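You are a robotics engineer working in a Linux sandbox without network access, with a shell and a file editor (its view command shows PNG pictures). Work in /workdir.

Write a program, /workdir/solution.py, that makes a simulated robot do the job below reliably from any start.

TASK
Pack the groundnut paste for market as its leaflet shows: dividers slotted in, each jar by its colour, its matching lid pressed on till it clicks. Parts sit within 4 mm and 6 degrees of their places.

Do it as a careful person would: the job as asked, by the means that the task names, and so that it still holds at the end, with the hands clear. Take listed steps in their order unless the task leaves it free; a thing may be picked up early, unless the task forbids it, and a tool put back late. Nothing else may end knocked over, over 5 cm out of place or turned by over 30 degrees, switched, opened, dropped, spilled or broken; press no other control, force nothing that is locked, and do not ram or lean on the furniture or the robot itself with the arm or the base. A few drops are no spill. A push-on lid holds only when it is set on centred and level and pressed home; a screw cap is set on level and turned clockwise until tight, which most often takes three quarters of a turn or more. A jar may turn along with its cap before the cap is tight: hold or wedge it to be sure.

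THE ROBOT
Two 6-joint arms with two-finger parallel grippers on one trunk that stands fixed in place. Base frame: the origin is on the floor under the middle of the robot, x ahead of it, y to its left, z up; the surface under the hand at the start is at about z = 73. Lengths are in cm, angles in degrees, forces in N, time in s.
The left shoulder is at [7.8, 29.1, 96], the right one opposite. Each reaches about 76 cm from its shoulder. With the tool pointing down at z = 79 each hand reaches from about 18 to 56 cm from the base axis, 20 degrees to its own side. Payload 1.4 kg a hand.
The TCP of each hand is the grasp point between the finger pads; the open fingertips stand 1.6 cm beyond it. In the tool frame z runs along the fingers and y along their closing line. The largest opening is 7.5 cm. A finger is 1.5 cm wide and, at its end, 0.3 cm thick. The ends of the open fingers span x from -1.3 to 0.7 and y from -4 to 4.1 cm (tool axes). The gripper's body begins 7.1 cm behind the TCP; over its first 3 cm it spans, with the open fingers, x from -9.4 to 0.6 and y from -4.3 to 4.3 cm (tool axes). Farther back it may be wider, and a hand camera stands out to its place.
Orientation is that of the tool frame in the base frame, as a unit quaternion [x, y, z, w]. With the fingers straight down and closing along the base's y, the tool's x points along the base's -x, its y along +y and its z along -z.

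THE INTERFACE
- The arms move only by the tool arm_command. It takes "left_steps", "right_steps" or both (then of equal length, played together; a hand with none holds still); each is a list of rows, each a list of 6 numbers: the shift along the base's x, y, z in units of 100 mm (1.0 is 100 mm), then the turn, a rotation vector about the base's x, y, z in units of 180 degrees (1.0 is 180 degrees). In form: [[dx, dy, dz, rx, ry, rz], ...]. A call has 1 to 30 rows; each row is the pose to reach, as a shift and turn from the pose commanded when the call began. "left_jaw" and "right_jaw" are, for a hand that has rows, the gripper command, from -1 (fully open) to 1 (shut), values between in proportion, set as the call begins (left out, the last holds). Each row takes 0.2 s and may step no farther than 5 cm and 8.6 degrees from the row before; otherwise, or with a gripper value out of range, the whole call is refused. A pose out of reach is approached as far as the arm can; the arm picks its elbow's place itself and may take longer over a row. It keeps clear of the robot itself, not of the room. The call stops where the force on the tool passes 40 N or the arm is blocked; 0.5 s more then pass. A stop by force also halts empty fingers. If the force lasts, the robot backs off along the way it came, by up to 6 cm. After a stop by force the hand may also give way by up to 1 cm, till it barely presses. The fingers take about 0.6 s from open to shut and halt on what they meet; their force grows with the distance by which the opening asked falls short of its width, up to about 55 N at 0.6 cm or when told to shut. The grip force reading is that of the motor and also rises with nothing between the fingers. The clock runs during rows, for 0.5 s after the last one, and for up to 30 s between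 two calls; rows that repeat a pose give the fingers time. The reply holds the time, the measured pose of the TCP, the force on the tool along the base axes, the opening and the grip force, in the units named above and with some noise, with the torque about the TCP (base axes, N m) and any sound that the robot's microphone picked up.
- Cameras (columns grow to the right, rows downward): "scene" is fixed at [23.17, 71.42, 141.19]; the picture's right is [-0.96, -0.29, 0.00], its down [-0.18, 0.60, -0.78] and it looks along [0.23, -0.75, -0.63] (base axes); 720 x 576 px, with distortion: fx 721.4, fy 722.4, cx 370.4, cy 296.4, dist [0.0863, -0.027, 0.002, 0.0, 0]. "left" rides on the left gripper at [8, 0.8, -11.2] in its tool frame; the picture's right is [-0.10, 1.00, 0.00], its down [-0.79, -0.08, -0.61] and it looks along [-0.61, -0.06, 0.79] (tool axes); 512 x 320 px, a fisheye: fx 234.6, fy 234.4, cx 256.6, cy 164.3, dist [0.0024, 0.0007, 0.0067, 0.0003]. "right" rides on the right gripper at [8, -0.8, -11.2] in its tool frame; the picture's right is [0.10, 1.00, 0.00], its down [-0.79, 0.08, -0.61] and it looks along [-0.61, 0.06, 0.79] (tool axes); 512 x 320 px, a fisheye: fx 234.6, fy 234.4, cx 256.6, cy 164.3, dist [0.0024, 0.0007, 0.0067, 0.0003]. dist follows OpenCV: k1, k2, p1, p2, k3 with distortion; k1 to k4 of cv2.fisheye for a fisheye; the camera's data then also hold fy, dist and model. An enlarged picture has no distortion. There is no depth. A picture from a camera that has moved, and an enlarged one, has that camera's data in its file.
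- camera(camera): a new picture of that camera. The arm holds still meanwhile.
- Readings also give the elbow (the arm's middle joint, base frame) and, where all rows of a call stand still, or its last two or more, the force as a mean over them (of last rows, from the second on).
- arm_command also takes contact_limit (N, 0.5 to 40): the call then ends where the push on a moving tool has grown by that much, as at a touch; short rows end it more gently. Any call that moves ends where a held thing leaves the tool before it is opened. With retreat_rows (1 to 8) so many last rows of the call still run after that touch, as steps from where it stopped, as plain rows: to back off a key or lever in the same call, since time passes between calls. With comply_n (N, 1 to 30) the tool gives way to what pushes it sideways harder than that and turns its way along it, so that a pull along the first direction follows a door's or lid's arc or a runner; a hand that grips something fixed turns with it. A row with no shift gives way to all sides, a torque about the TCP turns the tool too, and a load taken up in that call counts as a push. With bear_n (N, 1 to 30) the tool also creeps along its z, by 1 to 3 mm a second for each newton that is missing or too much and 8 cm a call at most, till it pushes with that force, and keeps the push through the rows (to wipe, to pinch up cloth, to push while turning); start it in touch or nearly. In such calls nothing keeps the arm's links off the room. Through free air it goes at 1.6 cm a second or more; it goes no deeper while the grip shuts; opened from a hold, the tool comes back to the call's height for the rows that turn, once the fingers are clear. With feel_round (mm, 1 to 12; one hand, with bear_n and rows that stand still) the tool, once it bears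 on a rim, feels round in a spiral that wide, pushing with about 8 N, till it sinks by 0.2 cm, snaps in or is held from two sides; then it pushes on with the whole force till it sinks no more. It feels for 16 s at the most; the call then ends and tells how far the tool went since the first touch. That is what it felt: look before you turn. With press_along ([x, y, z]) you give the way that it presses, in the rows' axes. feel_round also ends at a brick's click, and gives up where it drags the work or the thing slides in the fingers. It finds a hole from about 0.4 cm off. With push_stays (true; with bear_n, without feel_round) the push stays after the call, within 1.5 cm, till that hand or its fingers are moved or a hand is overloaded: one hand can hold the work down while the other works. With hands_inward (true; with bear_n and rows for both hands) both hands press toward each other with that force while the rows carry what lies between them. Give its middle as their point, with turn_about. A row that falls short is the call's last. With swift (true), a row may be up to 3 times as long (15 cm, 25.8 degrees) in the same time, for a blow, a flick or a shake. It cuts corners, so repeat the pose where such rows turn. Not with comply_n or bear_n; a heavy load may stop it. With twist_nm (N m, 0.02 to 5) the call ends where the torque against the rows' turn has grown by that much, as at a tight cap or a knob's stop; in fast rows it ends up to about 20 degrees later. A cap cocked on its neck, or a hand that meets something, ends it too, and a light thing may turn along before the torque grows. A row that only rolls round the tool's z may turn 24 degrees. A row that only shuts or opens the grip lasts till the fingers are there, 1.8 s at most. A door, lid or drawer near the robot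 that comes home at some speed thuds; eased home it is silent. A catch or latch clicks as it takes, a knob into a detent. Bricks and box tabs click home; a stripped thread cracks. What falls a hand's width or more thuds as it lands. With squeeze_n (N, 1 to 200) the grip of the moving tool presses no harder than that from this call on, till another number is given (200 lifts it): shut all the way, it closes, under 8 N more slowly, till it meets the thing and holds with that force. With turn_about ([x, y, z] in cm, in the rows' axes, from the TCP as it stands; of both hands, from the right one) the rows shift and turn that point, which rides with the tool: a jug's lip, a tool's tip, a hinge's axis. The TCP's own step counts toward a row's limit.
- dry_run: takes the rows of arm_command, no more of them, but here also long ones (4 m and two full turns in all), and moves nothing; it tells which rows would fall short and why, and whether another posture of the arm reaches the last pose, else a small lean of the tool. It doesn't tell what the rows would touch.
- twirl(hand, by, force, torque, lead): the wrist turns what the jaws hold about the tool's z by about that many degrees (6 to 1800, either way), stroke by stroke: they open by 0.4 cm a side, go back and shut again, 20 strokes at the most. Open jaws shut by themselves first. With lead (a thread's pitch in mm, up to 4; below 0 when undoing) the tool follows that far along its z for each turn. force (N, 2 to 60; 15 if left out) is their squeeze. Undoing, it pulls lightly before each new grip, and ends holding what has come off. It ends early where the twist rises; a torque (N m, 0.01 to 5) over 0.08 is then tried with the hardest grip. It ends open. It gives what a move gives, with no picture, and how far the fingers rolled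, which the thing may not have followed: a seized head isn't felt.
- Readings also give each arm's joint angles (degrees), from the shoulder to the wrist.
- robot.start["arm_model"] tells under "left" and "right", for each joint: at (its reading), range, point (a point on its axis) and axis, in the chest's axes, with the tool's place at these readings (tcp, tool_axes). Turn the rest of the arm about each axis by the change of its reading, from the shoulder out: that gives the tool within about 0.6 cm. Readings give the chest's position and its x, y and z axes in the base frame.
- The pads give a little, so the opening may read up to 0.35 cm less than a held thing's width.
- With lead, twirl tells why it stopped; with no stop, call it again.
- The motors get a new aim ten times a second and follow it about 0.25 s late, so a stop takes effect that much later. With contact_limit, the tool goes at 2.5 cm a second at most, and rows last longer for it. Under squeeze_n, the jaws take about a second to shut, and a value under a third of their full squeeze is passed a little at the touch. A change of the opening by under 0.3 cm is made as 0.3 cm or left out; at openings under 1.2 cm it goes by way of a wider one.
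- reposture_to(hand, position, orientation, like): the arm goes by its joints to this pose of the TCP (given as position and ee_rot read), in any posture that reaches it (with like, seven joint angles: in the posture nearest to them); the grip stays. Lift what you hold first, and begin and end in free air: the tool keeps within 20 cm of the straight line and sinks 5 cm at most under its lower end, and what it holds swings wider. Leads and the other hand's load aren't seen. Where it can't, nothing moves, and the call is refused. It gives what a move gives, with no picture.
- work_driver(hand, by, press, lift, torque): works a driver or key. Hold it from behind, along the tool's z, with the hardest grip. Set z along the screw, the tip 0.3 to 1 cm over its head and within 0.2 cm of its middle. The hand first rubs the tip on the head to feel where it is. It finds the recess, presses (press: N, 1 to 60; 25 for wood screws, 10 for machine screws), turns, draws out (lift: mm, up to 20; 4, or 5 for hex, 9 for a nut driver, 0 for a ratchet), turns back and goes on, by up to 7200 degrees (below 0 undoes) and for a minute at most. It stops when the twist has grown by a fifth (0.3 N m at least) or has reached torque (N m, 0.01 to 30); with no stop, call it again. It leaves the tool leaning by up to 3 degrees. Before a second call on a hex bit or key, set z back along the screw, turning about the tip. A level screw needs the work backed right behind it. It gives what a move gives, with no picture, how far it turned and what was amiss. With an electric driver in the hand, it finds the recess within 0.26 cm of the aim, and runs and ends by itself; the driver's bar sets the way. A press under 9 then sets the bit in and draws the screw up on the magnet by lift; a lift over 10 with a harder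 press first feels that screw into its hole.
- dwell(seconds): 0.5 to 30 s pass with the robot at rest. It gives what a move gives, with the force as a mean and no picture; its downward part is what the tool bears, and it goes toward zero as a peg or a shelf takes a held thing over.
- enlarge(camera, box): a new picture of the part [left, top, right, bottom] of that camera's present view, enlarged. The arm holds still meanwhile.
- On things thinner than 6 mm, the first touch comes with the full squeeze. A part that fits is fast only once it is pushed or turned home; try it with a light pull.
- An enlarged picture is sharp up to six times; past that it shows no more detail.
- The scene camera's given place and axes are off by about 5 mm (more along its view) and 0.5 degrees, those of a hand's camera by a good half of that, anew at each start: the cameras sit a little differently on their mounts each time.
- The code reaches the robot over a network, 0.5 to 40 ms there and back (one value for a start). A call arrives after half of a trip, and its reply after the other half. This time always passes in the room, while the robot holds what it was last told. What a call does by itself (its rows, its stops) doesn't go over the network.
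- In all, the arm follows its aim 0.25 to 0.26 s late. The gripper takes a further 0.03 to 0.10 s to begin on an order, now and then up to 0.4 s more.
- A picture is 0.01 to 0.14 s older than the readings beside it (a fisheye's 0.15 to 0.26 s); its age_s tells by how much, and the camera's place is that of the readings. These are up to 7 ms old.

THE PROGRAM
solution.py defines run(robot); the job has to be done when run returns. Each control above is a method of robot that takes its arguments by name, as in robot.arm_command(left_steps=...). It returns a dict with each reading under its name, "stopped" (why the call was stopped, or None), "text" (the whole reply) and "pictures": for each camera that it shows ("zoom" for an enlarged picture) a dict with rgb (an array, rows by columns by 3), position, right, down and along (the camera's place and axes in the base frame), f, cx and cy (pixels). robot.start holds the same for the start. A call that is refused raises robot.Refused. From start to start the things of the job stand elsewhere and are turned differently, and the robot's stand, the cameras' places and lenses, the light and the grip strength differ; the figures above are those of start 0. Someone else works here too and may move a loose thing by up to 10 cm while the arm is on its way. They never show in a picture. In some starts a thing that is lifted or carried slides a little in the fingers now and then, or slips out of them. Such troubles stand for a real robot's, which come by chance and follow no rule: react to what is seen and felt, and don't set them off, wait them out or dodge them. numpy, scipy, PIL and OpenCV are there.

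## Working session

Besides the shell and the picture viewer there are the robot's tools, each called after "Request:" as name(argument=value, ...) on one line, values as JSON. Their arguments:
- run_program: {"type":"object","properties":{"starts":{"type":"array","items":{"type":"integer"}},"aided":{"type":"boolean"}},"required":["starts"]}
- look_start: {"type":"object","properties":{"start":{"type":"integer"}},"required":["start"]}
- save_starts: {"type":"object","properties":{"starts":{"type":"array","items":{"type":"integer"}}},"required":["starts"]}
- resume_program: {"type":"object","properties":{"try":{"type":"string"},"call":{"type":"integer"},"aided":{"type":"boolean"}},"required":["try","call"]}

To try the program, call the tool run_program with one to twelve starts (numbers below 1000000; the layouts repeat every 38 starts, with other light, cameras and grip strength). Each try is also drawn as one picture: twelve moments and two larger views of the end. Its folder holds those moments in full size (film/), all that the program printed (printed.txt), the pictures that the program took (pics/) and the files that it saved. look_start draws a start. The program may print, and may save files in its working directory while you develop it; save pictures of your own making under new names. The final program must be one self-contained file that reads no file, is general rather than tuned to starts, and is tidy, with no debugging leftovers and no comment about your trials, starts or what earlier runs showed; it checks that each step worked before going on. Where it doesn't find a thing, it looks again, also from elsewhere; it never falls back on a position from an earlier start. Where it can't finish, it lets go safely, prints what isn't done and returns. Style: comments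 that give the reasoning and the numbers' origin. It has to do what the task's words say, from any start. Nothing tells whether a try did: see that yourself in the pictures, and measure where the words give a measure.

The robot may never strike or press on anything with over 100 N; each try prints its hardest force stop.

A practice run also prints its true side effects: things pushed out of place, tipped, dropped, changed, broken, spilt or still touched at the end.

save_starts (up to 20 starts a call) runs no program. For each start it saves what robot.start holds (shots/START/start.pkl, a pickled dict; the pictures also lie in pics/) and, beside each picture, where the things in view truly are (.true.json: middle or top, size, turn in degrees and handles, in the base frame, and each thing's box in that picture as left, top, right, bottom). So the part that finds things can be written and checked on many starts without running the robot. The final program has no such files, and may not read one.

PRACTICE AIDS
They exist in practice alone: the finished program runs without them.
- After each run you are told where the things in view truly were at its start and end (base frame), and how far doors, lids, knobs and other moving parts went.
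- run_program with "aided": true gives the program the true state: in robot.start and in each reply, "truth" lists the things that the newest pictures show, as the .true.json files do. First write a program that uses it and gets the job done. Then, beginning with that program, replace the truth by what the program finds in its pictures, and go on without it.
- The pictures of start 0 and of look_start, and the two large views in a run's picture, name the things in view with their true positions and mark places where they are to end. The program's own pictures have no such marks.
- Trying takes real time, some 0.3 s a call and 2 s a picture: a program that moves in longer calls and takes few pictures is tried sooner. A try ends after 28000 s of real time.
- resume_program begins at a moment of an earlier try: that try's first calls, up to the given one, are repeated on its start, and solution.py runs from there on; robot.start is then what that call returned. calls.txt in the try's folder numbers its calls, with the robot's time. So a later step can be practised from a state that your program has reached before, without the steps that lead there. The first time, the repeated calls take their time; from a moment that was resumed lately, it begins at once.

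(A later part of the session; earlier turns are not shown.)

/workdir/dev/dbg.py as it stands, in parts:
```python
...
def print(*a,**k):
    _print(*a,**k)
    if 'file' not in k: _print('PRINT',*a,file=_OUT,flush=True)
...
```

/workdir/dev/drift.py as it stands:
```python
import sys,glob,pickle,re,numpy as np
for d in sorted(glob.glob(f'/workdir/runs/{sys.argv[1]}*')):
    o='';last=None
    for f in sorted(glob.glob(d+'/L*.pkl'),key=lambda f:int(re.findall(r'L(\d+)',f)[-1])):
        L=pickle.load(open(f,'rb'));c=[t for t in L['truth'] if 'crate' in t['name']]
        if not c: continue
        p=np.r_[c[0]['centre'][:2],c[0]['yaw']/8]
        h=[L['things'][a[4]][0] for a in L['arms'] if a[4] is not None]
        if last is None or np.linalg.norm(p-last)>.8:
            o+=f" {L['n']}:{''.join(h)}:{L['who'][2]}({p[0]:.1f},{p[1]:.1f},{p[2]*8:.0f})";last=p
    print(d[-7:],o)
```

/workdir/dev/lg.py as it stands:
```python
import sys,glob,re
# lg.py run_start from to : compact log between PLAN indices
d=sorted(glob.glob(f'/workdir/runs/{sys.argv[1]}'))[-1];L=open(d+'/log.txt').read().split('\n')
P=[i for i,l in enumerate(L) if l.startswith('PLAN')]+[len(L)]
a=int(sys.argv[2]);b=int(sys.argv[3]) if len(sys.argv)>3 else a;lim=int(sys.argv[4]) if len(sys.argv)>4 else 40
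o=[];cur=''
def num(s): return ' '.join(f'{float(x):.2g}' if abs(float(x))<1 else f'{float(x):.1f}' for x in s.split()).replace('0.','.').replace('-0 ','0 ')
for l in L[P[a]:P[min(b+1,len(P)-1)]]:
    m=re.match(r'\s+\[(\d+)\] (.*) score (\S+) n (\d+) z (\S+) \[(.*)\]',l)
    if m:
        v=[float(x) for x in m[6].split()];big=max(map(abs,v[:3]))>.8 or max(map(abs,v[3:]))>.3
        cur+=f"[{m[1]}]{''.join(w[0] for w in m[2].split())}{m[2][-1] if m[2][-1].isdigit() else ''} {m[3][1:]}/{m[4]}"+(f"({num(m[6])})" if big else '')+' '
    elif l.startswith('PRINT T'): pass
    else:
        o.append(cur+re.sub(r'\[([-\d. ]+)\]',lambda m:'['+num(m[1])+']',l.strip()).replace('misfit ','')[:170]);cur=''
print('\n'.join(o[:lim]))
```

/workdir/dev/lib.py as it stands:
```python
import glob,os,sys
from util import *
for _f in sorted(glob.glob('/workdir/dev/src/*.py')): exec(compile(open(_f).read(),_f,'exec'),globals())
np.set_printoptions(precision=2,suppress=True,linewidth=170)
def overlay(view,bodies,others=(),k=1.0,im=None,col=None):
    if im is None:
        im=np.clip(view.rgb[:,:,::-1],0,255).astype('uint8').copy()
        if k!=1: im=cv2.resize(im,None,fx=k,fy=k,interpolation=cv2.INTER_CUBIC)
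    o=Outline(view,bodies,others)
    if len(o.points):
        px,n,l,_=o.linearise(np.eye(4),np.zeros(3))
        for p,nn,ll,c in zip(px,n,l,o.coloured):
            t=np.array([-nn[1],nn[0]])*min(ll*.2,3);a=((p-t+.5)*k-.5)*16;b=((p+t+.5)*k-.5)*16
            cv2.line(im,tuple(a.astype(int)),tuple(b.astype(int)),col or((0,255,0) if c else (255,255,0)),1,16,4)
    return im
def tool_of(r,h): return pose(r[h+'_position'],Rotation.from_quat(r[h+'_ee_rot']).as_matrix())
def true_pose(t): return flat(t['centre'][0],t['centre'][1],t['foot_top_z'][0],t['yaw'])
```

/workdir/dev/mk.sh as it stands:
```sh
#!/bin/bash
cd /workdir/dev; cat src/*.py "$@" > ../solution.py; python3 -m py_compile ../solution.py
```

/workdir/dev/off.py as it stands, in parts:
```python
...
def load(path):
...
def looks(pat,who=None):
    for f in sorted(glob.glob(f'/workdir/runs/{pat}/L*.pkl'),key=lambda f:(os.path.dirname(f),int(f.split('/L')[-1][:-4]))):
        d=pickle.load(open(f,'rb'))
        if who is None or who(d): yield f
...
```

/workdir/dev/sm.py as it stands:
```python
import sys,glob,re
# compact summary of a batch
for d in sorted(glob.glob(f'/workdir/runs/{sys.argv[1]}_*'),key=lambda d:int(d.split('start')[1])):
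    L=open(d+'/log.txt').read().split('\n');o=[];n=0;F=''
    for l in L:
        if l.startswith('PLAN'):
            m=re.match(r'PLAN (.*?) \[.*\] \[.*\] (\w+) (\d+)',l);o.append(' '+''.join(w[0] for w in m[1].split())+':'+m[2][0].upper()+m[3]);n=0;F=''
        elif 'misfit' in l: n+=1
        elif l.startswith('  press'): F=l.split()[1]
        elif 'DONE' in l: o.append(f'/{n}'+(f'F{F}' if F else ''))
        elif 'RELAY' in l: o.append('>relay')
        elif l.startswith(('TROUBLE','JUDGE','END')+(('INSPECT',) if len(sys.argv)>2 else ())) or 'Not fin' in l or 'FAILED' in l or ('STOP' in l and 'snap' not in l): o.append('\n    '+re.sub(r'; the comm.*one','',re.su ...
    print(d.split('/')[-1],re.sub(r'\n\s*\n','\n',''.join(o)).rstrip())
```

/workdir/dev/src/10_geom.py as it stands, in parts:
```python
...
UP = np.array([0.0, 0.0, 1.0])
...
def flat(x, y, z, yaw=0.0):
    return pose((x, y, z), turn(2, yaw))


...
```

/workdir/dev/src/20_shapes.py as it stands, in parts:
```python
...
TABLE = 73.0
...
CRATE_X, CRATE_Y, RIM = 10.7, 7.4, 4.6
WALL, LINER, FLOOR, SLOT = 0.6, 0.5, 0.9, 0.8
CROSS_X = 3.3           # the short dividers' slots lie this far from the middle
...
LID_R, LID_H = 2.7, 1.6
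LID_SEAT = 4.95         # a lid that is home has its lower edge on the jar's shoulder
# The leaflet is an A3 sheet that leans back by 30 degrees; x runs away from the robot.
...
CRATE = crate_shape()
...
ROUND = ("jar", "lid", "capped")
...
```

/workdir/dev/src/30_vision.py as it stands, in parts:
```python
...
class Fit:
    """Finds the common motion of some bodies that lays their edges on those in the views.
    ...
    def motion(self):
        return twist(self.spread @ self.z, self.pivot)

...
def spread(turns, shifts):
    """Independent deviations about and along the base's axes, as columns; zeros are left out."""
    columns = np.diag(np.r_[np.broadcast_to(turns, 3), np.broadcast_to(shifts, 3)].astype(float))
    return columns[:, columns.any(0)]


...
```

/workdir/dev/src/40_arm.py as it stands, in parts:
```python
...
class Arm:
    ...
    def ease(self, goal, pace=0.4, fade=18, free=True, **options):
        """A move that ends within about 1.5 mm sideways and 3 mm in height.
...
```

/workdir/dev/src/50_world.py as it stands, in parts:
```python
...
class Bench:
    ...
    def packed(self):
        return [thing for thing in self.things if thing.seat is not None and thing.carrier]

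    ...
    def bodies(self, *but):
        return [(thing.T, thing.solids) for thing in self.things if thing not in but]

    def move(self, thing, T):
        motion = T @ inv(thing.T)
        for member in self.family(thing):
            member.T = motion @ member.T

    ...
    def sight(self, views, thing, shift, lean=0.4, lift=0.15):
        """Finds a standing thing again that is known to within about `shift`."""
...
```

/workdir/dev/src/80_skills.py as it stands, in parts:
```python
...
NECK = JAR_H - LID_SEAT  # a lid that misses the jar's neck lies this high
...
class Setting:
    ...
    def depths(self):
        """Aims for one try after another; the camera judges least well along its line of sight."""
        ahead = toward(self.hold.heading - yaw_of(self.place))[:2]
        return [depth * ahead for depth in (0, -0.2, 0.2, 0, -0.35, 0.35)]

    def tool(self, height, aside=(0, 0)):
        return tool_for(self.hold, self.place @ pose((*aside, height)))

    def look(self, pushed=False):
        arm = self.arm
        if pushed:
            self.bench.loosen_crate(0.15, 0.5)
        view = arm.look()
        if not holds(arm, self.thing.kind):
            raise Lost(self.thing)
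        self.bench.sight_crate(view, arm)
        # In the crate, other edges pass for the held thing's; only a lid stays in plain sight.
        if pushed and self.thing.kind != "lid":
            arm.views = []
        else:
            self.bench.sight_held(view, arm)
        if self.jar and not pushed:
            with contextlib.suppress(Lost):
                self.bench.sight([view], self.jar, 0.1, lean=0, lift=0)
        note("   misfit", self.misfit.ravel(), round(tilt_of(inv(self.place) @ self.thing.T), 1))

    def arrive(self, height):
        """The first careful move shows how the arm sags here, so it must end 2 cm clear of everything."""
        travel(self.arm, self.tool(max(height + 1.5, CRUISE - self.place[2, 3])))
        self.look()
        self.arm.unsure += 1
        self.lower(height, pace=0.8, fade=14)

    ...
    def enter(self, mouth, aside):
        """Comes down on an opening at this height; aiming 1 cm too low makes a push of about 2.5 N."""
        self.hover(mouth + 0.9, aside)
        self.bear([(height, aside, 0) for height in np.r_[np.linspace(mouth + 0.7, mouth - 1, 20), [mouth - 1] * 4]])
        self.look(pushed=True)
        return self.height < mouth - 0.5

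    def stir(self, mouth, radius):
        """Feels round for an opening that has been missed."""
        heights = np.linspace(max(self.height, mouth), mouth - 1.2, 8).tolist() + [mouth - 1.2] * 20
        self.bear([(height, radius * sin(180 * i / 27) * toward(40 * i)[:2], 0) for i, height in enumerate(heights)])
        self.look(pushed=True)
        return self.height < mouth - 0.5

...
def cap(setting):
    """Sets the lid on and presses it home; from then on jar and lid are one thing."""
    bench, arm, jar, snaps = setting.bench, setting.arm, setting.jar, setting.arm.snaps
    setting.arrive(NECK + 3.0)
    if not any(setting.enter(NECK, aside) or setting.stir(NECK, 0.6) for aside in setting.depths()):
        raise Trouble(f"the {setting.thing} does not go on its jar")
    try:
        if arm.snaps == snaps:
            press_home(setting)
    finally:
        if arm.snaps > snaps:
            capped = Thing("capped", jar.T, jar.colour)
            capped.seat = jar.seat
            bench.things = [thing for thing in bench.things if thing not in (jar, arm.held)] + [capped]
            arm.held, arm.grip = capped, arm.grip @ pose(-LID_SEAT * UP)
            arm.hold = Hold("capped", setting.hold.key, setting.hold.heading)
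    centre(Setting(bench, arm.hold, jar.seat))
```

```bash
cd /workdir/dev; python3 sm.py 028 i; python3 lg.py 028_start1 0 3 50 | cut -c1-190 | grep -v "take miss\|^grip"
```

```text
028_start1  yl:R37/6F20 yl:R19/7F20
    INSPECT  c[-1 4 0][0 2] c[0 1 1][1 1] c[-1 2 1][-1 2] c[1 2 0][0 1] c[-2 2 1][-3 2] c[-1 0 1][-1 1]
    f:R12/3
    INSPECT  c[0 -1 0][1 -2] c[1 2 0][1 1] c[-1 3 0][-1 1] c[1 2 0][0 1] c[-2 2 1][-3 2] c[-1 1 1][-1 0]
    f:L19/3 f:L12/4
    INSPECT  c[0 -2 1][1 -2] c[0 1 1][1 1] c[-1 -1 1][-1 -1] c[0 1 0][0 1] c[2 1 0][1 0] c[-1 0 1][-1 0]
    JUDGE 15  l0/-1 s0/-1 s1/-1 j1/-1 j1/-1 j1/-1 j2/-1 j1/-1 j2/-1 l1/-1 l1/-1 l1/-1 l2/-1 l1/-1 l2/-1
    END calls 792 clock 1536.1 real 1426 cpu 35
PLAN yellow lid [68.4 -4.6] [-6.6 -3.3] right 37 0.0 -10 6.1 call 599
[4]hyl .56/36 [5]c0 .78/285(.2 -.26 -.29 -.06 .42 .26) [6]hyl .55/30 [7]yj .48/99 [.44 -.16 4.7 .44 -.16 4.7] 1.7 TRUE [.3 -.01 4.7] tilt 1 dz 0.2 EST [.43 -.14 4.7] 617
[8]c0 .81/284 [9]hyl .55/31 [10]yj .48/98 [.14 .04 4.4 .14 .04 4.4] 0.2 TRUE [0 .2 4.3] tilt 1 dz 0.1 EST [.13 .04 4.4] 620
[11]c0 .84/310 [12]hyl .60/43(0 .85 0 .05 -.01 -.11) [13]yj .37/64 [-.03 -.09 2.3 -.03 -.09 2.3] 0.9 TRUE [-.2 .1 2.1] tilt 1 dz 0.1 EST [-.04 -.08 2.3] 623
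[14]c0 .80/279 [15]hyl .66/45 [.17 -.41 .42 .17 -.41 .42] 0.2 TRUE [0 0 .35] tilt 1 dz 0.1 EST [.17 -.41 .42] 626
SOUND/STOP ['heard: snap'] None 1234.2 call 627
press 20 [-0.7, -0.3, 0.0]
[16]c0 .83/287 [-.04 -.2 .14 -.04 -.2 .14] 0.5 TRUE [-.26 .02 -.1] tilt 0 dz 0.0 EST [-.03 -.18 .14] 629
[17]c0 .81/287 [-.07 -.01 .16 -.07 -.01 .16] 0.2 TRUE [-.25 .22 -.1] tilt 1 dz 0.1 EST [-.07 -.01 .16] 633
[18]c0 .82/302 [19]yjwil .63/88 DONE yellow jar with its lid [-.1 .09 .12 -.1 .09 .12] 1247.3
PLAN yellow lid [48.1 -24.9] [0 -3.3] right 19 0.0 17 0.4 call 637
[23]hyl .72/44 [24]c0 .82/405 [25]hyl .72/44 [26]yj .39/67 [-.32 .11 5.8 -.32 .11 5.8] 1.0 TRUE [-.4 .21 5.8] tilt 0 dz -0.0 EST [-.31 .11 5.8] 655
[27]c0 .83/425 [28]hyl .74/40 [29]yj .41/71 [.13 .04 4.2 .13 .04 4.2] 0.5 TRUE [0 .2 4.2] tilt 1 dz 0.1 EST [.13 .04 4.2] 658
[30]c0 .86/405 [31]hyl .65/41 [32]yj .38/53(0 0 0 -.03 -.33 .01) [-.45 .02 2.1 -.45 .02 2.1] 0.6 TRUE [-.2 .1 2.1] tilt 1 dz -0.0 EST [-.45 .01 2.1] 661
[33]c0 .83/425 [34]hyl .74/44 [35]yj .53/59 [-.1 -.27 2.1 -.1 -.27 2.1] 0.2 TRUE [.1 0 2.1] tilt 1 dz 0.2 EST [-.1 -.27 2.1] 664
[36]c0 .86/405 [37]hyl .70/44 [-.08 -.25 .51 -.08 -.25 .51] 0.9 TRUE [0 0 .55] tilt 3 dz 0.3 EST [-.09 -.24 .51] 667
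SOUND/STOP ['heard: snap'] None 1306.9 call 668
press 20 [-1.9, -0.9, -2.8]
[38]c0 .89/379 [.25 -.31 -.06 .25 -.31 -.06] 0.8 TRUE [.24 -.2 -.1] tilt 0 dz 0.0 EST [.23 -.27 -.06] 670
[39]c0 .88/387 [-.1 .02 -.02 -.1 .02 -.02] 0.3 TRUE [-.06 0 -.1] tilt 1 dz 0.1 EST [-.1 0 -.02] 674
[40]c0 .86/412 [41]yjwil .63/89 DONE yellow jar with its lid [-.07 .05 .04 -.07 .05 .04] 1320.3
[42]c0 .80/494 [43]c0 .73/359 [44]rjwil .48/167 [45]rjwil .50/120 [46]rjwil .61/170 [47]yjwil .45/124 [48]yjwil .58/136 [49]yjwil .52/140 INSPECT  c[-1.0 4.0 0][0 2.0] c[0 1.0 1.0][1.0 1.0] 
PLAN fix [48.8 -8.7] [0 3.3] right 12 0.0 36 0.2033333333333333 call 686
[54]c0 .65/236 [-.27 .32 .12 -.27 .32 .12] 3.0 TRUE [-.04 .2 -.1] tilt 0 dz 0.0 EST [-.17 .19 .12] 703
[55]c0 .62/239 [-.28 .48 .36 -.28 .48 .36] 0.6 TRUE [-.14 .3 .2] tilt 2 dz 0.2 EST [-.25 .47 .36] 707
[56]c0 .60/234 [-.05 -.08 .16 -.05 -.08 .16] 0.5 TRUE [.05 -.2 -.1] tilt 1 dz 0.1 EST [-.03 -.09 .16] 711
[57]c0 .62/299 [58]rjwil .54/95 DONE red jar with its lid [.01 -.13 .04 .01 -.13 .04] 1387.0
[59]c0 .81/519 [60]c0 .70/374 [61]rjwil .52/154 [62]rjwil .48/114 [63]rjwil .57/170 [64]yjwil .52/126 [65]yjwil .56/128 [66]yjwil .52/141 INSPECT  c[0 -1.0 0][1.0 -2.0] c[1.0 2.0 0][1.0 1.0]
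PLAN fix [48.6 -2.0] [-6.6 3.3] left 19 0.0 -37 0.16 call 723
[70]c0 .63/212 [-.2 .26 .01 -.2 .26 .01] 0.7 TRUE [-.24 .22 -.1] tilt 0 dz 0.0 EST [-.23 .23 .01] 737
[71]c0 .63/225 [.23 .08 .02 .23 .08 .02] 0.4 TRUE [.26 .01 -.1] tilt 0 dz 0.0 EST [.21 .08 .02] 741
[72]c0 .62/228 [-.1 -.05 .02 -.1 -.05 .02] 0.1 TRUE [-.14 -.08 -.1] tilt 0 dz 0.0 EST [-.11 -.06 .02] 745
[73]c0 .66/283 [74]rjwil .65/90 DONE red jar with its lid [-.13 -.06 .06 -.13 -.06 .06] 1453.0
```

```bash
cd /workdir/dev; python3 - <<'E'
from off import *
import collections
G=collections.defaultdict(collections.Counter)
for f in list(looks('02[578]_*',lambda d:d['who'][0]=='finish'))[::1]:
    d=pickle.load(open(f,'rb'))
    for t in d['truth']:
        if any(k in t['name'] for k in('divider','jar','crate')): G[t['name'][-12:]][tuple(t['foot_top_z'])]+=1
for k,v in G.items(): print(k,v.most_common(4))
# divider tops against the crate's rim
E=[]
for f in list(looks('02[578]_*',lambda d:d['who'][0] in('finish','look') and 3<=sum(t[4] is not None for t in d['things'])<=4))[::3]:
    b,a,v,d=load(f);b.move(b.crate,flat(*b.state[12:14],TABLE,b.state[14]))
    D=[t for t in b.packed() if t.kind not in ROUND]
    for t in D:t.T=b.crate.T@t.seat
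    ft=Fit([v],[(b.crate.T,CRATE)],b.bodies(b.crate),b.crate.T[:3,3]+RIM*UP,spread(.6,.3))
    if ft.count<300: continue
    b.move(b.crate,ft.motion@b.crate.T)
    ft=Fit([v],[(t.T,t.solids) for t in D],b.bodies(*D),b.crate.T[:3,3]+RIM*UP,spread(0,[.03,.03,.15]));E.append((ft.spread@ft.z)[5])
print(len(E),np.percentile(E,[25,50,75]))
E
```

```text
market crate [((73.0, 77.6), 86)]
long divider [((73.8, 77.4), 86)]
hort divider [((73.8, 77.4), 172)]
th paste jar [((73.0, 79.2), 171), ((73.8, 80.0), 87)]
hy paste jar [((73.8, 80.0), 150), ((73.0, 79.2), 108)]
jar lid [((73.0, 74.6), 454), ((78.8, 80.4), 62)]
15 [-0.11 -0.07 -0.06]
```

```bash
cd /workdir/dev; cat > ed.py <<'E'
def sub(f,a,b):
    p='/workdir/dev/src/'+f;s=open(p).read();assert s.count(a)==1,(f,a,s.count(a));open(p,'w').write(s.replace(a,b))
E
python3 - <<'E'
from ed import sub
sub('20_shapes.py','0.6, 0.5, 0.9, 0.8','0.6, 0.5, 0.8, 0.8')
sub('20_shapes.py',"LID_SEAT = 4.95         # a lid that is home has its lower edge on the jar's shoulder","LID_SEAT = 5.0          # a lid that is home has its lower edge at the jar's shoulder")
sub('80_skills.py','''        if self.jar and not pushed:
            with contextlib.suppress(Lost):
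                self.bench.sight([view], self.jar, 0.1, lean=0, lift=0)
''','''        # From lower down the lid hides the jar's mouth.
        if self.jar and self.height > NECK + 2:
            with contextlib.suppress(Lost):
                self.bench.sight([view], self.jar, 0.08, lean=0, lift=0)
''')
sub('80_skills.py','''    setting.arrive(NECK + 3.0)
    if not any(setting.enter(NECK, aside) or setting.stir(NECK, 0.6) for aside in setting.depths()):
        raise''','''    for aside in setting.depths():
        setting.arrive(NECK + 3.0)
        if setting.enter(NECK, aside) or setting.stir(NECK, 0.6):
            break
        arm.ease(setting.tool(NECK + 1.5), fade=4, free=False)
    else:
        raise''')
E
./mk.sh dbg.py
```

```text
(no output)
```

Request:
run_program(starts=[0,2,4,5,7,9], aided=true)

```text
start 0: the program ran to its end; ended at 1316 s after 683 calls; force stops 0; side effects: none; picture: runs/029_start0/film.png
truly, at the start (base frame, cm): market crate middle [51.3, 2.2, 75.3], turned -89.0 degrees; long divider middle [37.0, 2.7, 75.6], turned -72.0 degrees; short divider middle [29.0, 0.0, 75.6], turned -72.0 degrees; short divider middle [33.0, 1.4, 75.6], turned -72.0 degrees; smooth paste jar middle [61.7, 19.0, 76.1], turned -107.0 degrees; smooth paste jar middle [51.1, 30.3, 76.1], turned 172.0 degrees; smooth paste jar middle [37.3, 16.7, 76.1], turned -86.0 degrees; crunchy paste jar middle [63.3, 27.7, 76.1], turned 46.0 degrees; crunchy paste jar middle [51.9, 17.4, 76.1], turned -91.0 degrees; crunchy paste jar middle [39.0, 26.3, 76.1], turned -55.0 degrees; jar lid middle [61.2, -25.3, 73.8], turned 93.0 degrees; jar lid middle [53.5, -14.3, 73.8], turned -56.0 degrees; jar lid middle [38.3, -29.6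, 73.8], turned -174.0 degrees; jar lid middle [63.3, -14.6, 73.8], turned 36.0 degrees; jar lid middle [46.6, -25.4, 73.8], turned 96.0 degrees; jar lid middle [36.2, -14.7, 73.8], turned -122.0 degrees
truly, at the end (base frame, cm): market crate middle [49.4, 3.2, 75.3], turned -90.0 degrees; long divider middle [49.5, 3.2, 75.6], turned -90.0 degrees; short divider middle [49.4, -0.1, 75.6], turned 0.0 degrees; short divider middle [49.4, 6.5, 75.6], turned -1.0 degrees; smooth paste jar middle [46.2, 3.1, 76.9], turned -149.0 degrees; smooth paste jar middle [46.2, -3.3, 76.9], turned 133.0 degrees; smooth paste jar middle [46.0, 9.7, 76.9], turned -112.0 degrees; crunchy paste jar middle [52.9, 3.2, 76.9], turned 7.0 degrees; crunchy paste jar middle [52.8, 9.7, 76.9], turned -90.0 degrees; crunchy paste jar middle [52.7, -3.5, 76.9], turned -103.0 degrees; jar lid middle [46.0, 9.7, 79.6], turned 133.0 degrees; jar lid middle [46.2, 3.1, 79.6], turned -36.0 degrees; jar lid middle [46.2, -3.3, 79.6], turned 154.0 degrees; jar lid middle [52.9, 3.2, 79.6], turned 59.0 degrees; jar lid middle [52.7, -3.5, 79.6], turned 119.0 degrees; jar lid middle [52.8, 9.7, 79.6], turned -109.0 degrees
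The crate is packed.

start 2: the program ran to its end; ended at 1849 s after 936 calls; force stops 0; side effects: none; picture: runs/029_start2/film.png
truly, at the start (base frame, cm): market crate middle [55.8, -10.1, 75.3], turned -89.0 degrees; long divider middle [45.2, -8.3, 75.6], turned -89.0 degrees; short divider middle [36.8, -8.4, 75.6], turned -89.0 degrees; short divider middle [41.0, -8.3, 75.6], turned -89.0 degrees; smooth paste jar middle [67.3, 6.6, 76.1], turned -162.0 degrees; smooth paste jar middle [55.5, 17.1, 76.1], turned -84.0 degrees; smooth paste jar middle [42.0, 7.7, 76.1], turned -59.0 degrees; crunchy paste jar middle [69.7, 16.1, 76.1], turned -168.0 degrees; crunchy paste jar middle [58.8, 8.0, 76.1], turned -75.0 degrees; crunchy paste jar middle [46.4, 16.7, 76.1], turned -51.0 degrees; jar lid middle [68.7, -34.7, 73.8], turned 174.0 degrees; jar lid middle [55.8, -26.2, 73.8], turned -1.0 degrees; jar lid middle [40.5, -34.0, 73.8], turned -1.0 degrees; jar lid middle [68.9, -23.6, 73.8], turned -20.0 degrees; jar lid middle [58.6, -33.9, 73.8], turned 94.0 degrees; jar lid middle [38.6, -23.2, 73.8], turned 176.0 degrees
truly, at the end (base frame, cm): market crate middle [51.9, -10.7, 75.3], turned -94.0 degrees; long divider middle [52.0, -10.7, 75.6], turned -94.0 degrees; short divider middle [52.3, -7.4, 75.6], turned 176.0 degrees; short divider middle [51.8, -14.0, 75.6], turned 176.0 degrees; smooth paste jar middle [48.3, -16.9, 76.9], turned 169.0 degrees; smooth paste jar middle [49.2, -3.6, 76.9], turned -148.0 degrees; smooth paste jar middle [48.6, -10.4, 76.9], turned -60.0 degrees; crunchy paste jar middle [55.2, -10.9, 76.9], turned 165.0 degrees; crunchy paste jar middle [54.7, -17.6, 76.9], turned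 -83.0 degrees; crunchy paste jar middle [56.0, -4.2, 76.9], turned -67.0 degrees; jar lid middle [49.2, -3.6, 79.6], turned -115.0 degrees; jar lid middle [48.6, -10.4, 79.6], turned 99.0 degrees; jar lid middle [48.3, -16.9, 79.6], turned -37.0 degrees; jar lid middle [56.0, -4.2, 79.6], turned -14.0 degrees; jar lid middle [54.7, -17.6, 79.6], turned 131.0 degrees; jar lid middle [55.2, -10.9, 79.6], turned -151.0 degrees
Trouble: the red jar is not where it was.
The crate is packed.

start 4: the program ran to its end; ended at 663 s after 360 calls; force stops 0; side effects: none; picture: runs/029_start4/film.png
truly, at the start (base frame, cm): market crate middle [46.5, 11.5, 75.3], turned -90.0 degrees; long divider middle [34.4, 13.2, 75.6], turned -102.0 degrees; short divider middle [26.1, 14.9, 75.6], turned -102.0 degrees; short divider middle [30.2, 14.1, 75.6], turned -102.0 degrees; smooth paste jar middle [58.6, 28.1, 76.1], turned 115.0 degrees; smooth paste jar middle [44.8, 36.9, 76.1], turned -91.0 degrees; smooth paste jar middle [36.3, 29.0, 76.1], turned -64.0 degrees; crunchy paste jar middle [54.1, 36.6, 76.1], turned -106.0 degrees; crunchy paste jar middle [49.4, 28.3, 76.1], turned -14.0 degrees; crunchy paste jar middle [26.1, 28.3, 76.1], turned -68.0 degrees; jar lid middle [64.5, -18.6, 73.8], turned 176.0 degrees; jar lid middle [53.2, -9.3, 73.8], turned -47.0 degrees; jar lid middle [24.2, -10.8, 73.8], turned -23.0 degrees; jar lid middle [59.1, 2.6, 73.8], turned -121.0 degrees; jar lid middle [43.0, -11.2, 73.8], turned 36.0 degrees; jar lid middle [29.0, -2.3, 73.8], turned 78.0 degrees
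truly, at the end (base frame, cm): market crate middle [43.5, 13.9, 75.3], turned -91.0 degrees; long divider middle [43.4, 13.9, 75.6], turned -91.0 degrees; short divider middle [43.5, 17.2, 75.6], turned -1.0 degrees; short divider middle [43.4, 10.7, 75.6], turned -1.0 degrees; smooth paste jar middle [58.6, 28.1, 76.1], turned 115.0 degrees; smooth paste jar middle [44.8, 36.9, 76.1], turned -91.0 degrees; smooth paste jar middle [36.3, 29.0, 76.1], turned -64.0 degrees; crunchy paste jar middle [46.5, 7.6, 76.9], turned -142.0 degrees; crunchy paste jar middle [46.6, 20.7, 76.9], turned -35.0 degrees; crunchy paste jar middle [25.1, 34.7, 76.1], turned -72.0 degrees; jar lid middle [64.5, -18.6, 73.8], turned 176.0 degrees; jar lid middle [53.2, -9.3, 73.8], turned -47.0 degrees; jar lid middle [24.2, -10.8, 73.8], turned -23.0 degrees; jar lid middle [59.1, 2.6, 73.8], turned -121.0 degrees; jar lid middle [43.0, -11.2, 73.8], turned 36.0 degrees; jar lid middle [29.0, -2.3, 73.8], turned 78.0 degrees
Trouble: the red jar is not where it was.
Trouble: the red jar is not where it was.
Trouble: the red jar is not where it was.
Trouble: the red jar is not where it was.
Trouble: the red jar is not where it was.
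Trouble: the red jar is not where it was.
Not finished: the step of the red jars.

start 5: the program ran to its end; ended at 1452 s after 755 calls; force stops 0; side effects: none; picture: runs/029_start5/film.png
truly, at the start (base frame, cm): market crate middle [51.5, 11.5, 75.3], turned -90.0 degrees; long divider middle [39.1, 12.9, 75.6], turned -102.0 degrees; short divider middle [30.9, 14.7, 75.6], turned -102.0 degrees; short divider middle [35.0, 13.8, 75.6], turned -102.0 degrees; smooth paste jar middle [64.4, 24.3, 76.1], turned -116.0 degrees; smooth paste jar middle [49.5, 36.9, 76.1], turned -85.0 degrees; smooth paste jar middle [38.6, 27.5, 76.1], turned -88.0 degrees; crunchy paste jar middle [58.6, 34.0, 76.1], turned -145.0 degrees; crunchy paste jar middle [47.4, 28.5, 76.1], turned -72.0 degrees; crunchy paste jar middle [37.5, 35.5, 76.1], turned -109.0 degrees; jar lid middle [62.8, -13.7, 73.8], turned -1.0 degrees; jar lid middle [51.5, -8.3, 73.8], turned -63.0 degrees; jar lid middle [36.0, -16.7, 73.8], turned -104.0 degrees; jar lid middle [62.9, -5.5, 73.8], turned -85.0 degrees; jar lid middle [49.3, -19.4, 73.8], turned 155.0 degrees; jar lid middle [34.8, -5.3, 73.8], turned 40.0 degrees
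truly, at the end (base frame, cm): market crate middle [49.6, 13.1, 75.3], turned -89.0 degrees; long divider middle [49.7, 13.1, 75.6], turned -89.0 degrees; short divider middle [49.7, 9.9, 75.6], turned 1.0 degrees; short divider middle [49.5, 16.5, 75.6], turned 1.0 degrees; smooth paste jar middle [46.3, 19.5, 76.9], turned -153.0 degrees; smooth paste jar middle [46.6, 6.5, 76.9], turned -125.0 degrees; smooth paste jar middle [46.3, 13.1, 76.9], turned -121.0 degrees; crunchy paste jar middle [52.8, 19.8, 76.9], turned -172.0 degrees; crunchy paste jar middle [53.4, 6.7, 76.9], turned -105.0 degrees; crunchy paste jar middle [53.1, 13.1, 76.9], turned -143.0 degrees; jar lid middle [46.6, 6.5, 79.6], turned 26.0 degrees; jar lid middle [46.3, 13.1, 79.6], turned -74.0 degrees; jar lid middle [46.3, 19.5, 79.6], turned -68.0 degrees; jar lid middle [53.4, 6.7, 79.6], turned -72.0 degrees; jar lid middle [52.8, 19.8, 79.6], turned -149.0 degrees; jar lid middle [53.1, 13.1, 79.6], turned 52.0 degrees
The crate is packed.

start 7: the program ran to its end; ended at 1427 s after 738 calls; force stops 0; side effects: none; picture: runs/029_start7/film.png
truly, at the start (base frame, cm): market crate middle [56.2, -9.5, 75.3], turned -90.0 degrees; long divider middle [41.6, -7.7, 75.6], turned -99.0 degrees; short divider middle [33.2, -6.5, 75.6], turned -99.0 degrees; short divider middle [37.4, -7.1, 75.6], turned -99.0 degrees; smooth paste jar middle [64.2, 6.5, 76.1], turned 8.0 degrees; smooth paste jar middle [62.0, 16.4, 76.1], turned -86.0 degrees; smooth paste jar middle [44.6, 7.6, 76.1], turned -73.0 degrees; crunchy paste jar middle [71.9, 21.5, 76.1], turned 112.0 degrees; crunchy paste jar middle [55.1, 6.3, 76.1], turned -100.0 degrees; crunchy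 paste jar middle [36.1, 15.4, 76.1], turned -68.0 degrees; jar lid middle [63.3, -30.0, 73.8], turned -71.0 degrees; jar lid middle [53.3, -27.2, 73.8], turned -4.0 degrees; jar lid middle [45.7, -36.6, 73.8], turned -178.0 degrees; jar lid middle [68.6, -14.7, 73.8], turned -168.0 degrees; jar lid middle [55.6, -39.2, 73.8], turned -84.0 degrees; jar lid middle [42.0, -26.7, 73.8], turned 122.0 degrees
truly, at the end (base frame, cm): market crate middle [52.6, -10.0, 75.3], turned -93.0 degrees; long divider middle [52.6, -10.0, 75.6], turned -93.0 degrees; short divider middle [52.7, -6.8, 75.6], turned 177.0 degrees; short divider middle [52.4, -13.4, 75.6], turned 177.0 degrees; smooth paste jar middle [49.3, -9.7, 76.9], turned -27.0 degrees; smooth paste jar middle [49.5, -3.3, 76.9], turned -114.0 degrees; smooth paste jar middle [48.9, -16.5, 76.9], turned -73.0 degrees; crunchy paste jar middle [56.0, -10.2, 76.9], turned 42.0 degrees; crunchy paste jar middle [56.4, -3.6, 76.9], turned -92.0 degrees; crunchy paste jar middle [55.6, -16.9, 76.9], turned -85.0 degrees; jar lid middle [49.5, -3.3, 79.6], turned -108.0 degrees; jar lid middle [48.9, -16.5, 79.6], turned -20.0 degrees; jar lid middle [49.3, -9.7, 79.6], turned 138.0 degrees; jar lid middle [56.0, -10.2, 79.6], turned 166.0 degrees; jar lid middle [56.4, -3.6, 79.6], turned 37.0 degrees; jar lid middle [55.6, -16.9, 79.6], turned 133.0 degrees
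Trouble: the red lid needs another hold.
The crate is packed.

start 9: the program ran to its end; ended at 1893 s after 975 calls; force stops 0; side effects: none; picture: runs/029_start9/film.png
truly, at the start (base frame, cm): market crate middle [56.5, 1.5, 75.3], turned -90.0 degrees; long divider middle [44.3, 1.4, 75.6], turned -86.0 degrees; short divider middle [35.9, 0.8, 75.6], turned -86.0 degrees; short divider middle [40.1, 1.1, 75.6], turned -86.0 degrees; smooth paste jar middle [68.1, 17.9, 76.1], turned -35.0 degrees; smooth paste jar middle [55.2, 27.7, 76.1], turned 171.0 degrees; smooth paste jar middle [42.0, 16.6, 76.1], turned 13.0 degrees; crunchy paste jar middle [74.2, 27.3, 76.1], turned -178.0 degrees; crunchy paste jar middle [50.3, 17.7, 76.1], turned -100.0 degrees; crunchy paste jar middle [41.7, 26.3, 76.1], turned -51.0 degrees; jar lid middle [74.8, -29.2, 73.8], turned 162.0 degrees; jar lid middle [55.5, -15.8, 73.8], turned 27.0 degrees; jar lid middle [41.4, -22.5, 73.8], turned 1.0 degrees; jar lid middle [64.9, -16.6, 73.8], turned -7.0 degrees; jar lid middle [65.0, -26.8, 73.8], turned 32.0 degrees; jar lid middle [36.4, -13.5, 73.8], turned 9.0 degrees
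truly, at the end (base frame, cm): market crate middle [53.6, 1.6, 75.3], turned -88.0 degrees; long divider middle [53.5, 1.6, 75.6], turned -88.0 degrees; short divider middle [53.4, 5.0, 75.6], turned 2.0 degrees; short divider middle [53.6, -1.6, 75.6], turned -178.0 degrees; smooth paste jar middle [50.4, -5.2, 76.9], turned -77.0 degrees; smooth paste jar middle [50.1, 1.8, 76.9], turned 139.0 degrees; smooth paste jar middle [50.2, 8.2, 76.9], turned -17.0 degrees; crunchy paste jar middle [57.0, -5.0, 76.9], turned 161.0 degrees; crunchy paste jar middle [56.9, 1.9, 76.9], turned -93.0 degrees; crunchy paste jar middle [56.8, 8.3, 76.9], turned -99.0 degrees; jar lid middle [50.2, 8.2, 79.6], turned 163.0 degrees; jar lid middle [50.1, 1.8, 79.6], turned 57.0 degrees; jar lid middle [50.4, -5.2, 79.6], turned -35.0 degrees; jar lid middle [56.9, 1.9, 79.6], turned 12.0 degrees; jar lid middle [57.0, -5.0, 79.6], turned 79.0 degrees; jar lid middle [56.8, 8.3, 79.6], turned 39.0 degrees
Trouble: the left arm was stopped: stopped in row 8 (left hand): the held thing left the tool; the commanded pose is now the measured one.
The crate is packed.
```

```bash
cd /workdir/dev; python3 sm.py 029; python3 drift.py 029
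```

```text
029_start0  ld:L26/10 sd:L19/6 sd:L12/6 rj:L26/5 rj:L32/5 rj:L19/5 yj:L19/5 yj:L19/5 yj:L26/5 rl:R19/5F20 rl:R32/7F20 rl:L19/5F20 yl:R26/6F20 yl:R19/12F20 yl:R19/7F20
    JUDGE 15  l1/-0 s0/-0 s0/-0 j1/0 j1/0 j1/0 j2/0 j1/0 j1/0 l1/-0 l1/-0 l1/-0 l2/-0 l1/-0 l1/-0
    END calls 683 clock 1315.7 real 1415 cpu 152
029_start2  ld:R26/14 sd:R19/7 sd:R12/6 rj:R37/6 rj:L49>relay rj:R26
    TROUBLE the red jar is not where it was take 1465 grip 1438 look 1421 sight 1007 call 265
    rj:L12>relay rj:R26/5 rj:L26>relay rj:R26/5 yj:L26/5 yj:L45/5 yj:R19/5 rl:R37/6F20 rl:R19/9F27 rl:R19/14F20 f:R19/2 f:R26/3 yl:R37/15F20 yl:R12/7F20 yl:R12/7F20
    JUDGE 15  l1/-0 s2/-0 s1/-0 j2/0 j3/0 j1/0 j0/0 j1/0 j4/0! l3/-0 l1/-0 l2/-0 l4/-0! l1/-0 l0/-0
    END calls 936 clock 1849.2 real 1959 cpu 194
029_start4  ld:L12/6 sd:L12/6 sd:L12/6 rj:L19/5 rj:L12/5 rj:L12
    TROUBLE the red jar is not where it was take 1465 grip 1438 look 1421 sight 1007 call 249
    rj:L12
    TROUBLE the red jar is not where it was take 1465 grip 1441 look 1421 sight 1007 call 271
    rj:L12
    TROUBLE the red jar is not where it was take 1465 grip 1441 look 1421 sight 1007 call 292
    rj:L12
    TROUBLE the red jar is not where it was take 1465 grip 1441 look 1421 sight 1007 call 313
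    rj:L12
    TROUBLE the red jar is not where it was take 1465 grip 1441 look 1421 sight 1007 call 334
    rj:L12
    TROUBLE the red jar is not where it was take 1465 grip 1441 look 1421 sight 1007 call 355
    PRINT Not finished: the step of the red jars.
    JUDGE 5  l1/-0 s1/-0 s1/-0 j4/0! j4/0!
    END calls 360 clock 663.0 real 688 cpu 95
029_start5  ld:L12/8 sd:L12/6 sd:L12/6 rj:L19/5 rj:L19/5 rj:L19/5 yj:L19/5 yj:L19/5 yj:L26/5 rl:R32/9F20 rl:R12>relay rl:L12/7F20 rl:L12/8F27 yl:R26/12F27 yl:L26/8F20 yl:L26/7F20 f:L12/2
    JUDGE 15  l1/-0 s1/-0 s1/-0 j2/0 j2/0 j1/0 j0/0 j4/0! j2/0 l2/-0 l1/-0 l2/-0 l4/-0! l0/-0 l2/-0
    END calls 755 clock 1451.5 real 1658 cpu 177
029_start7  ld:R26/5 sd:R19/6 sd:R12/6 rj:R32/6 rj:L45>relay rj:R26/5 rj:R19/6 yj:L26/5 yj:R19/5 yj:L37/5 rl:R41
    TROUBLE the red lid needs another hold pack 1842 advance 1811 take 1465 grip 1434 call 431
    rl:R45>relay rl:R26/7F27 rl:R19/5F20 rl:R19/6F20 yl:R12/6F27 yl:R26/7F27 yl:R12/6F20 f:R19/2
    JUDGE 15  l0/-0 s1/-0 s1/-0 j1/0 j2/0 j1/0 j1/0 j2/0 j1/0 l2/-0 l1/-0 l1/-0 l1/-0 l2/-0 l1/-0
    END calls 738 clock 1427.3 real 1539 cpu 154
029_start9  ld:L32/10 sd:R26/6 sd:L19/6 rj:L32/6 rj:L53>relay rj:R32/5 rj:L26/5 yj:L37/5 yj:L19/5 yj:L19/6 rl:R26/7F20 rl:R32/12F27 rl:L26/8F20 yl:R19/9F20 yl:R19/5F20 yl:R49>relay yl:L19/10F20 f:R32/5 f:R19/5 f:L19
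    SOUND/STOP  stopped in row 8 left hand: the held thing left the tool 1722.3 call 889
    TROUBLE the left arm was stopped: stopped in row 8 left hand: the held thing left the tool centre 1676 ease 877 _p 1915 play 845 call 889
    f:R19/1 f:R26/5
    JUDGE 15  l1/-0 s1/-0 s2/-0 j2/0 j4/0! j2/0 j2/0 j2/0 j1/0 l2/-0 l4/-0! l2/-0 l2/-0 l2/-0 l1/-0
    END calls 975 clock 1893.0 real 2004 cpu 193
_start0  50::take(51.3,2.2,-89) 163:short:slot_in(50.6,2.7,-89) 312:jar:<genexpr>(49.8,3.0,-89)
_start2  50::take(55.8,-10.1,-89) 140:short:slot_in(55.0,-10.2,-90) 177:short:slot_in(54.1,-10.6,-91) 183:short:deliver(53.3,-11.1,-92) 338:jar:deliver(52.3,-11.2,-92) 620:capped:centre(51.5,-11.1,-93)
_start4  64::take(46.5,11.5,-90) 124:short:slot_in(45.5,11.8,-91) 161:short:slot_in(44.9,12.6,-90) 167:short:deliver(44.2,13.3,-91) 238:jar:deliver(43.5,13.9,-91)
_start5  50::take(51.5,11.5,-90) 158:short:<genexpr>(51.0,12.4,-89) 234:jar:deliver(50.1,12.9,-87)
_start7  51::take(56.2,-9.5,-90) 148:short:slot_in(55.5,-10.0,-91) 195:jar:deliver(54.5,-10.2,-90) 302:jar:deliver(53.7,-10.2,-92) 380:jar:deliver(52.9,-10.0,-92)
_start9  52::take(56.5,1.5,-90) 221:jar:deliver(55.3,1.8,-88) 318:jar:deliver(54.2,1.8,-86)
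```

```bash
cd /workdir/dev; for s in 0 2 5 7 9; do grep INSPECT ../runs/029_start$s/log.txt | tail -n +3 | sed "s/^/$s/"; done; python3 lg.py 029_start4 5 6 8 | cut -c1-330; python3 lg.py 029_start2 5 5 3| cut -c1-250
```

```text
0INSPECT  j[-2 -2 0][-2 -2] j[2 2 0][2 2] j[-1 -1 1][-1 -1] c[1 1 0][1 0] c[1 1 0][2 1] c[1 0 1][1 1]
0INSPECT  c[1 0 0][1 0] c[-1 1 0][0 2] c[1 -1 0][1 1] c[1 -1 0][1 -1] c[1 1 1][1 1] c[-1 1 0][-1 1]
2INSPECT  j[-2 1 1][-3 0] j[-2 0 0][-3 0] j[1 3 0][1 1] c[-2 1 0][-2 2] c[-3 3 0][-2 3] c[1 0 0][1 -1]
2INSPECT  j[-2 1 1][-3 0] j[-3 0 0][-3 0] j[1 3 0][1 1] c[-2 1 0][-2 2] c[-1 0 0][-1 -1] c[1 0 0][1 -1]
2INSPECT  j[-2 1 0][-3 1] j[-3 0 0][-3 0] j[1 3 0][1 2] c[-1 -1 0][0 0] c[0 0 0][0 0] c[1 0 0][1 0]
2INSPECT  c[-1 2 0][-2 3] c[0 -1 0][0 0] c[1 0 0][1 0] c[-1 1 1][-3 1] c[0 0 0][-1 0] c[-1 2 0][-2 1]
5INSPECT  j[-3 -2 1][-3 -3] j[-1 1 1][-2 1] j[-2 -1 1][-2 -3] c[0 1 0][0 0] c[0 0 0][0 -1] c[0 1 1][0 0]
5INSPECT  c[-1 3 1][-1 4] c[1 1 1][1 2] c[1 0 1][0 0] c[-3 3 1][-3 3] c[1 0 1][0 1] c[0 -2 0][1 1]
5INSPECT  c[-1 2 1][-1 4] c[1 1 1][1 2] c[1 0 1][0 0] c[0 2 0][-1 2] c[0 0 1][-1 0] c[1 -2 1][1 1]
7INSPECT  j[1 2 0][1 1] j[2 2 0][3 1] j[-3 -2 1][-2 -2] c[0 1 0][0 1] c[-1 -1 0][-1 -2] c[0 1 0][0 2]
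7INSPECT  c[0 1 -1][0 2] c[-2 3 0][-1 3] c[0 1 0][0 2] c[-2 0 0][-1 0] c[0 -1 0][1 -1] c[0 -1 1][1 -1]
7INSPECT  c[0 2 0][0 2] c[-1 1 0][0 1] c[1 1 0][1 1] c[-2 0 0][-1 0] c[0 -1 0][1 -1] c[0 0 1][1 -1]
9INSPECT  j[-3 -1 1][-3 -1] j[-2 0 1][-3 0] j[1 3 0][0 2] c[0 0 -1][-1 0] c[-2 1 0][-2 0] c[0 1 0][-1 1]
9INSPECT  c[3 3 0][3 3] c[-2 0 0][-1 0] c[-1 1 0][1 2] c[3 4 0][3 3] c[3 3 1][3 4] c[-1 1 0][-1 2]
9INSPECT  c[-1 3 0][0 1] c[-1 1 0][-2 0] c[0 1 0][0 2] c[3 1 0][3 0] c[0 1 0][-1 1]
9INSPECT  c[0 3 0][0 1] c[-1 1 0][-2 0] c[0 1 0][0 2] c[1 0 0][1 -1] c[-1 1 0][-1 1]
9INSPECT  c[2 -1 -1][1 -1] c[-1 1 -1][-2 0] c[0 2 0][0 1] c[1 0 1][1 -1] c[0 2 0][-1 1]
PLAN red jar [24.6 28.8] [0 3.3] left 12 0.0 -4 1.7 call 242
[99]rj .65/161(.05 .3 0 2.4 -1.1 -.15) [100]yj .72/169(-.03 .02 0 .47 -.11 -.28) [101]rj .12/29(-.01 .04 0 .78 2.0 .17) TROUBLE the red jar is not where it was [('take', 1465), ('grip', 1438), ('look', 1421), ('sight', 1007)] call 249
places red jar 1.1x2(26,34)
PLAN red jar [25.8 34.1] [0 3.3] left 12 0.0 2 1.8 call 261
[102]rj .61/154 [103]yj .72/134 [104]rj .64/168 [105]rj .28/94 TROUBLE the red jar is not where it was [('take', 1465), ('grip', 1441), ('look', 1421), ('sight', 1007)] call 271
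places red jar 1.5x2(26,34)
PLAN red jar [5.4 5.4] [0 3.3] right 26 0.0 39 1.2 call 256
[99]rj .58/157(.08 .02 0 -.19 .42 .01) [100]rj .60/151(.11 -.04 0 .36 .08 -.08) [101]yj .65/164 [102]yj .71/146(.06 -.03 0 -.04 -.18 -.34) [103]rj .05/9(-.04 -.01 0 -.04 .56 .3) TROUBLE the red jar is not where it was [('take', 1465), ('grip', 1438),
places red jar 2.5x3(47,15) 2.2x3(59,8)
```

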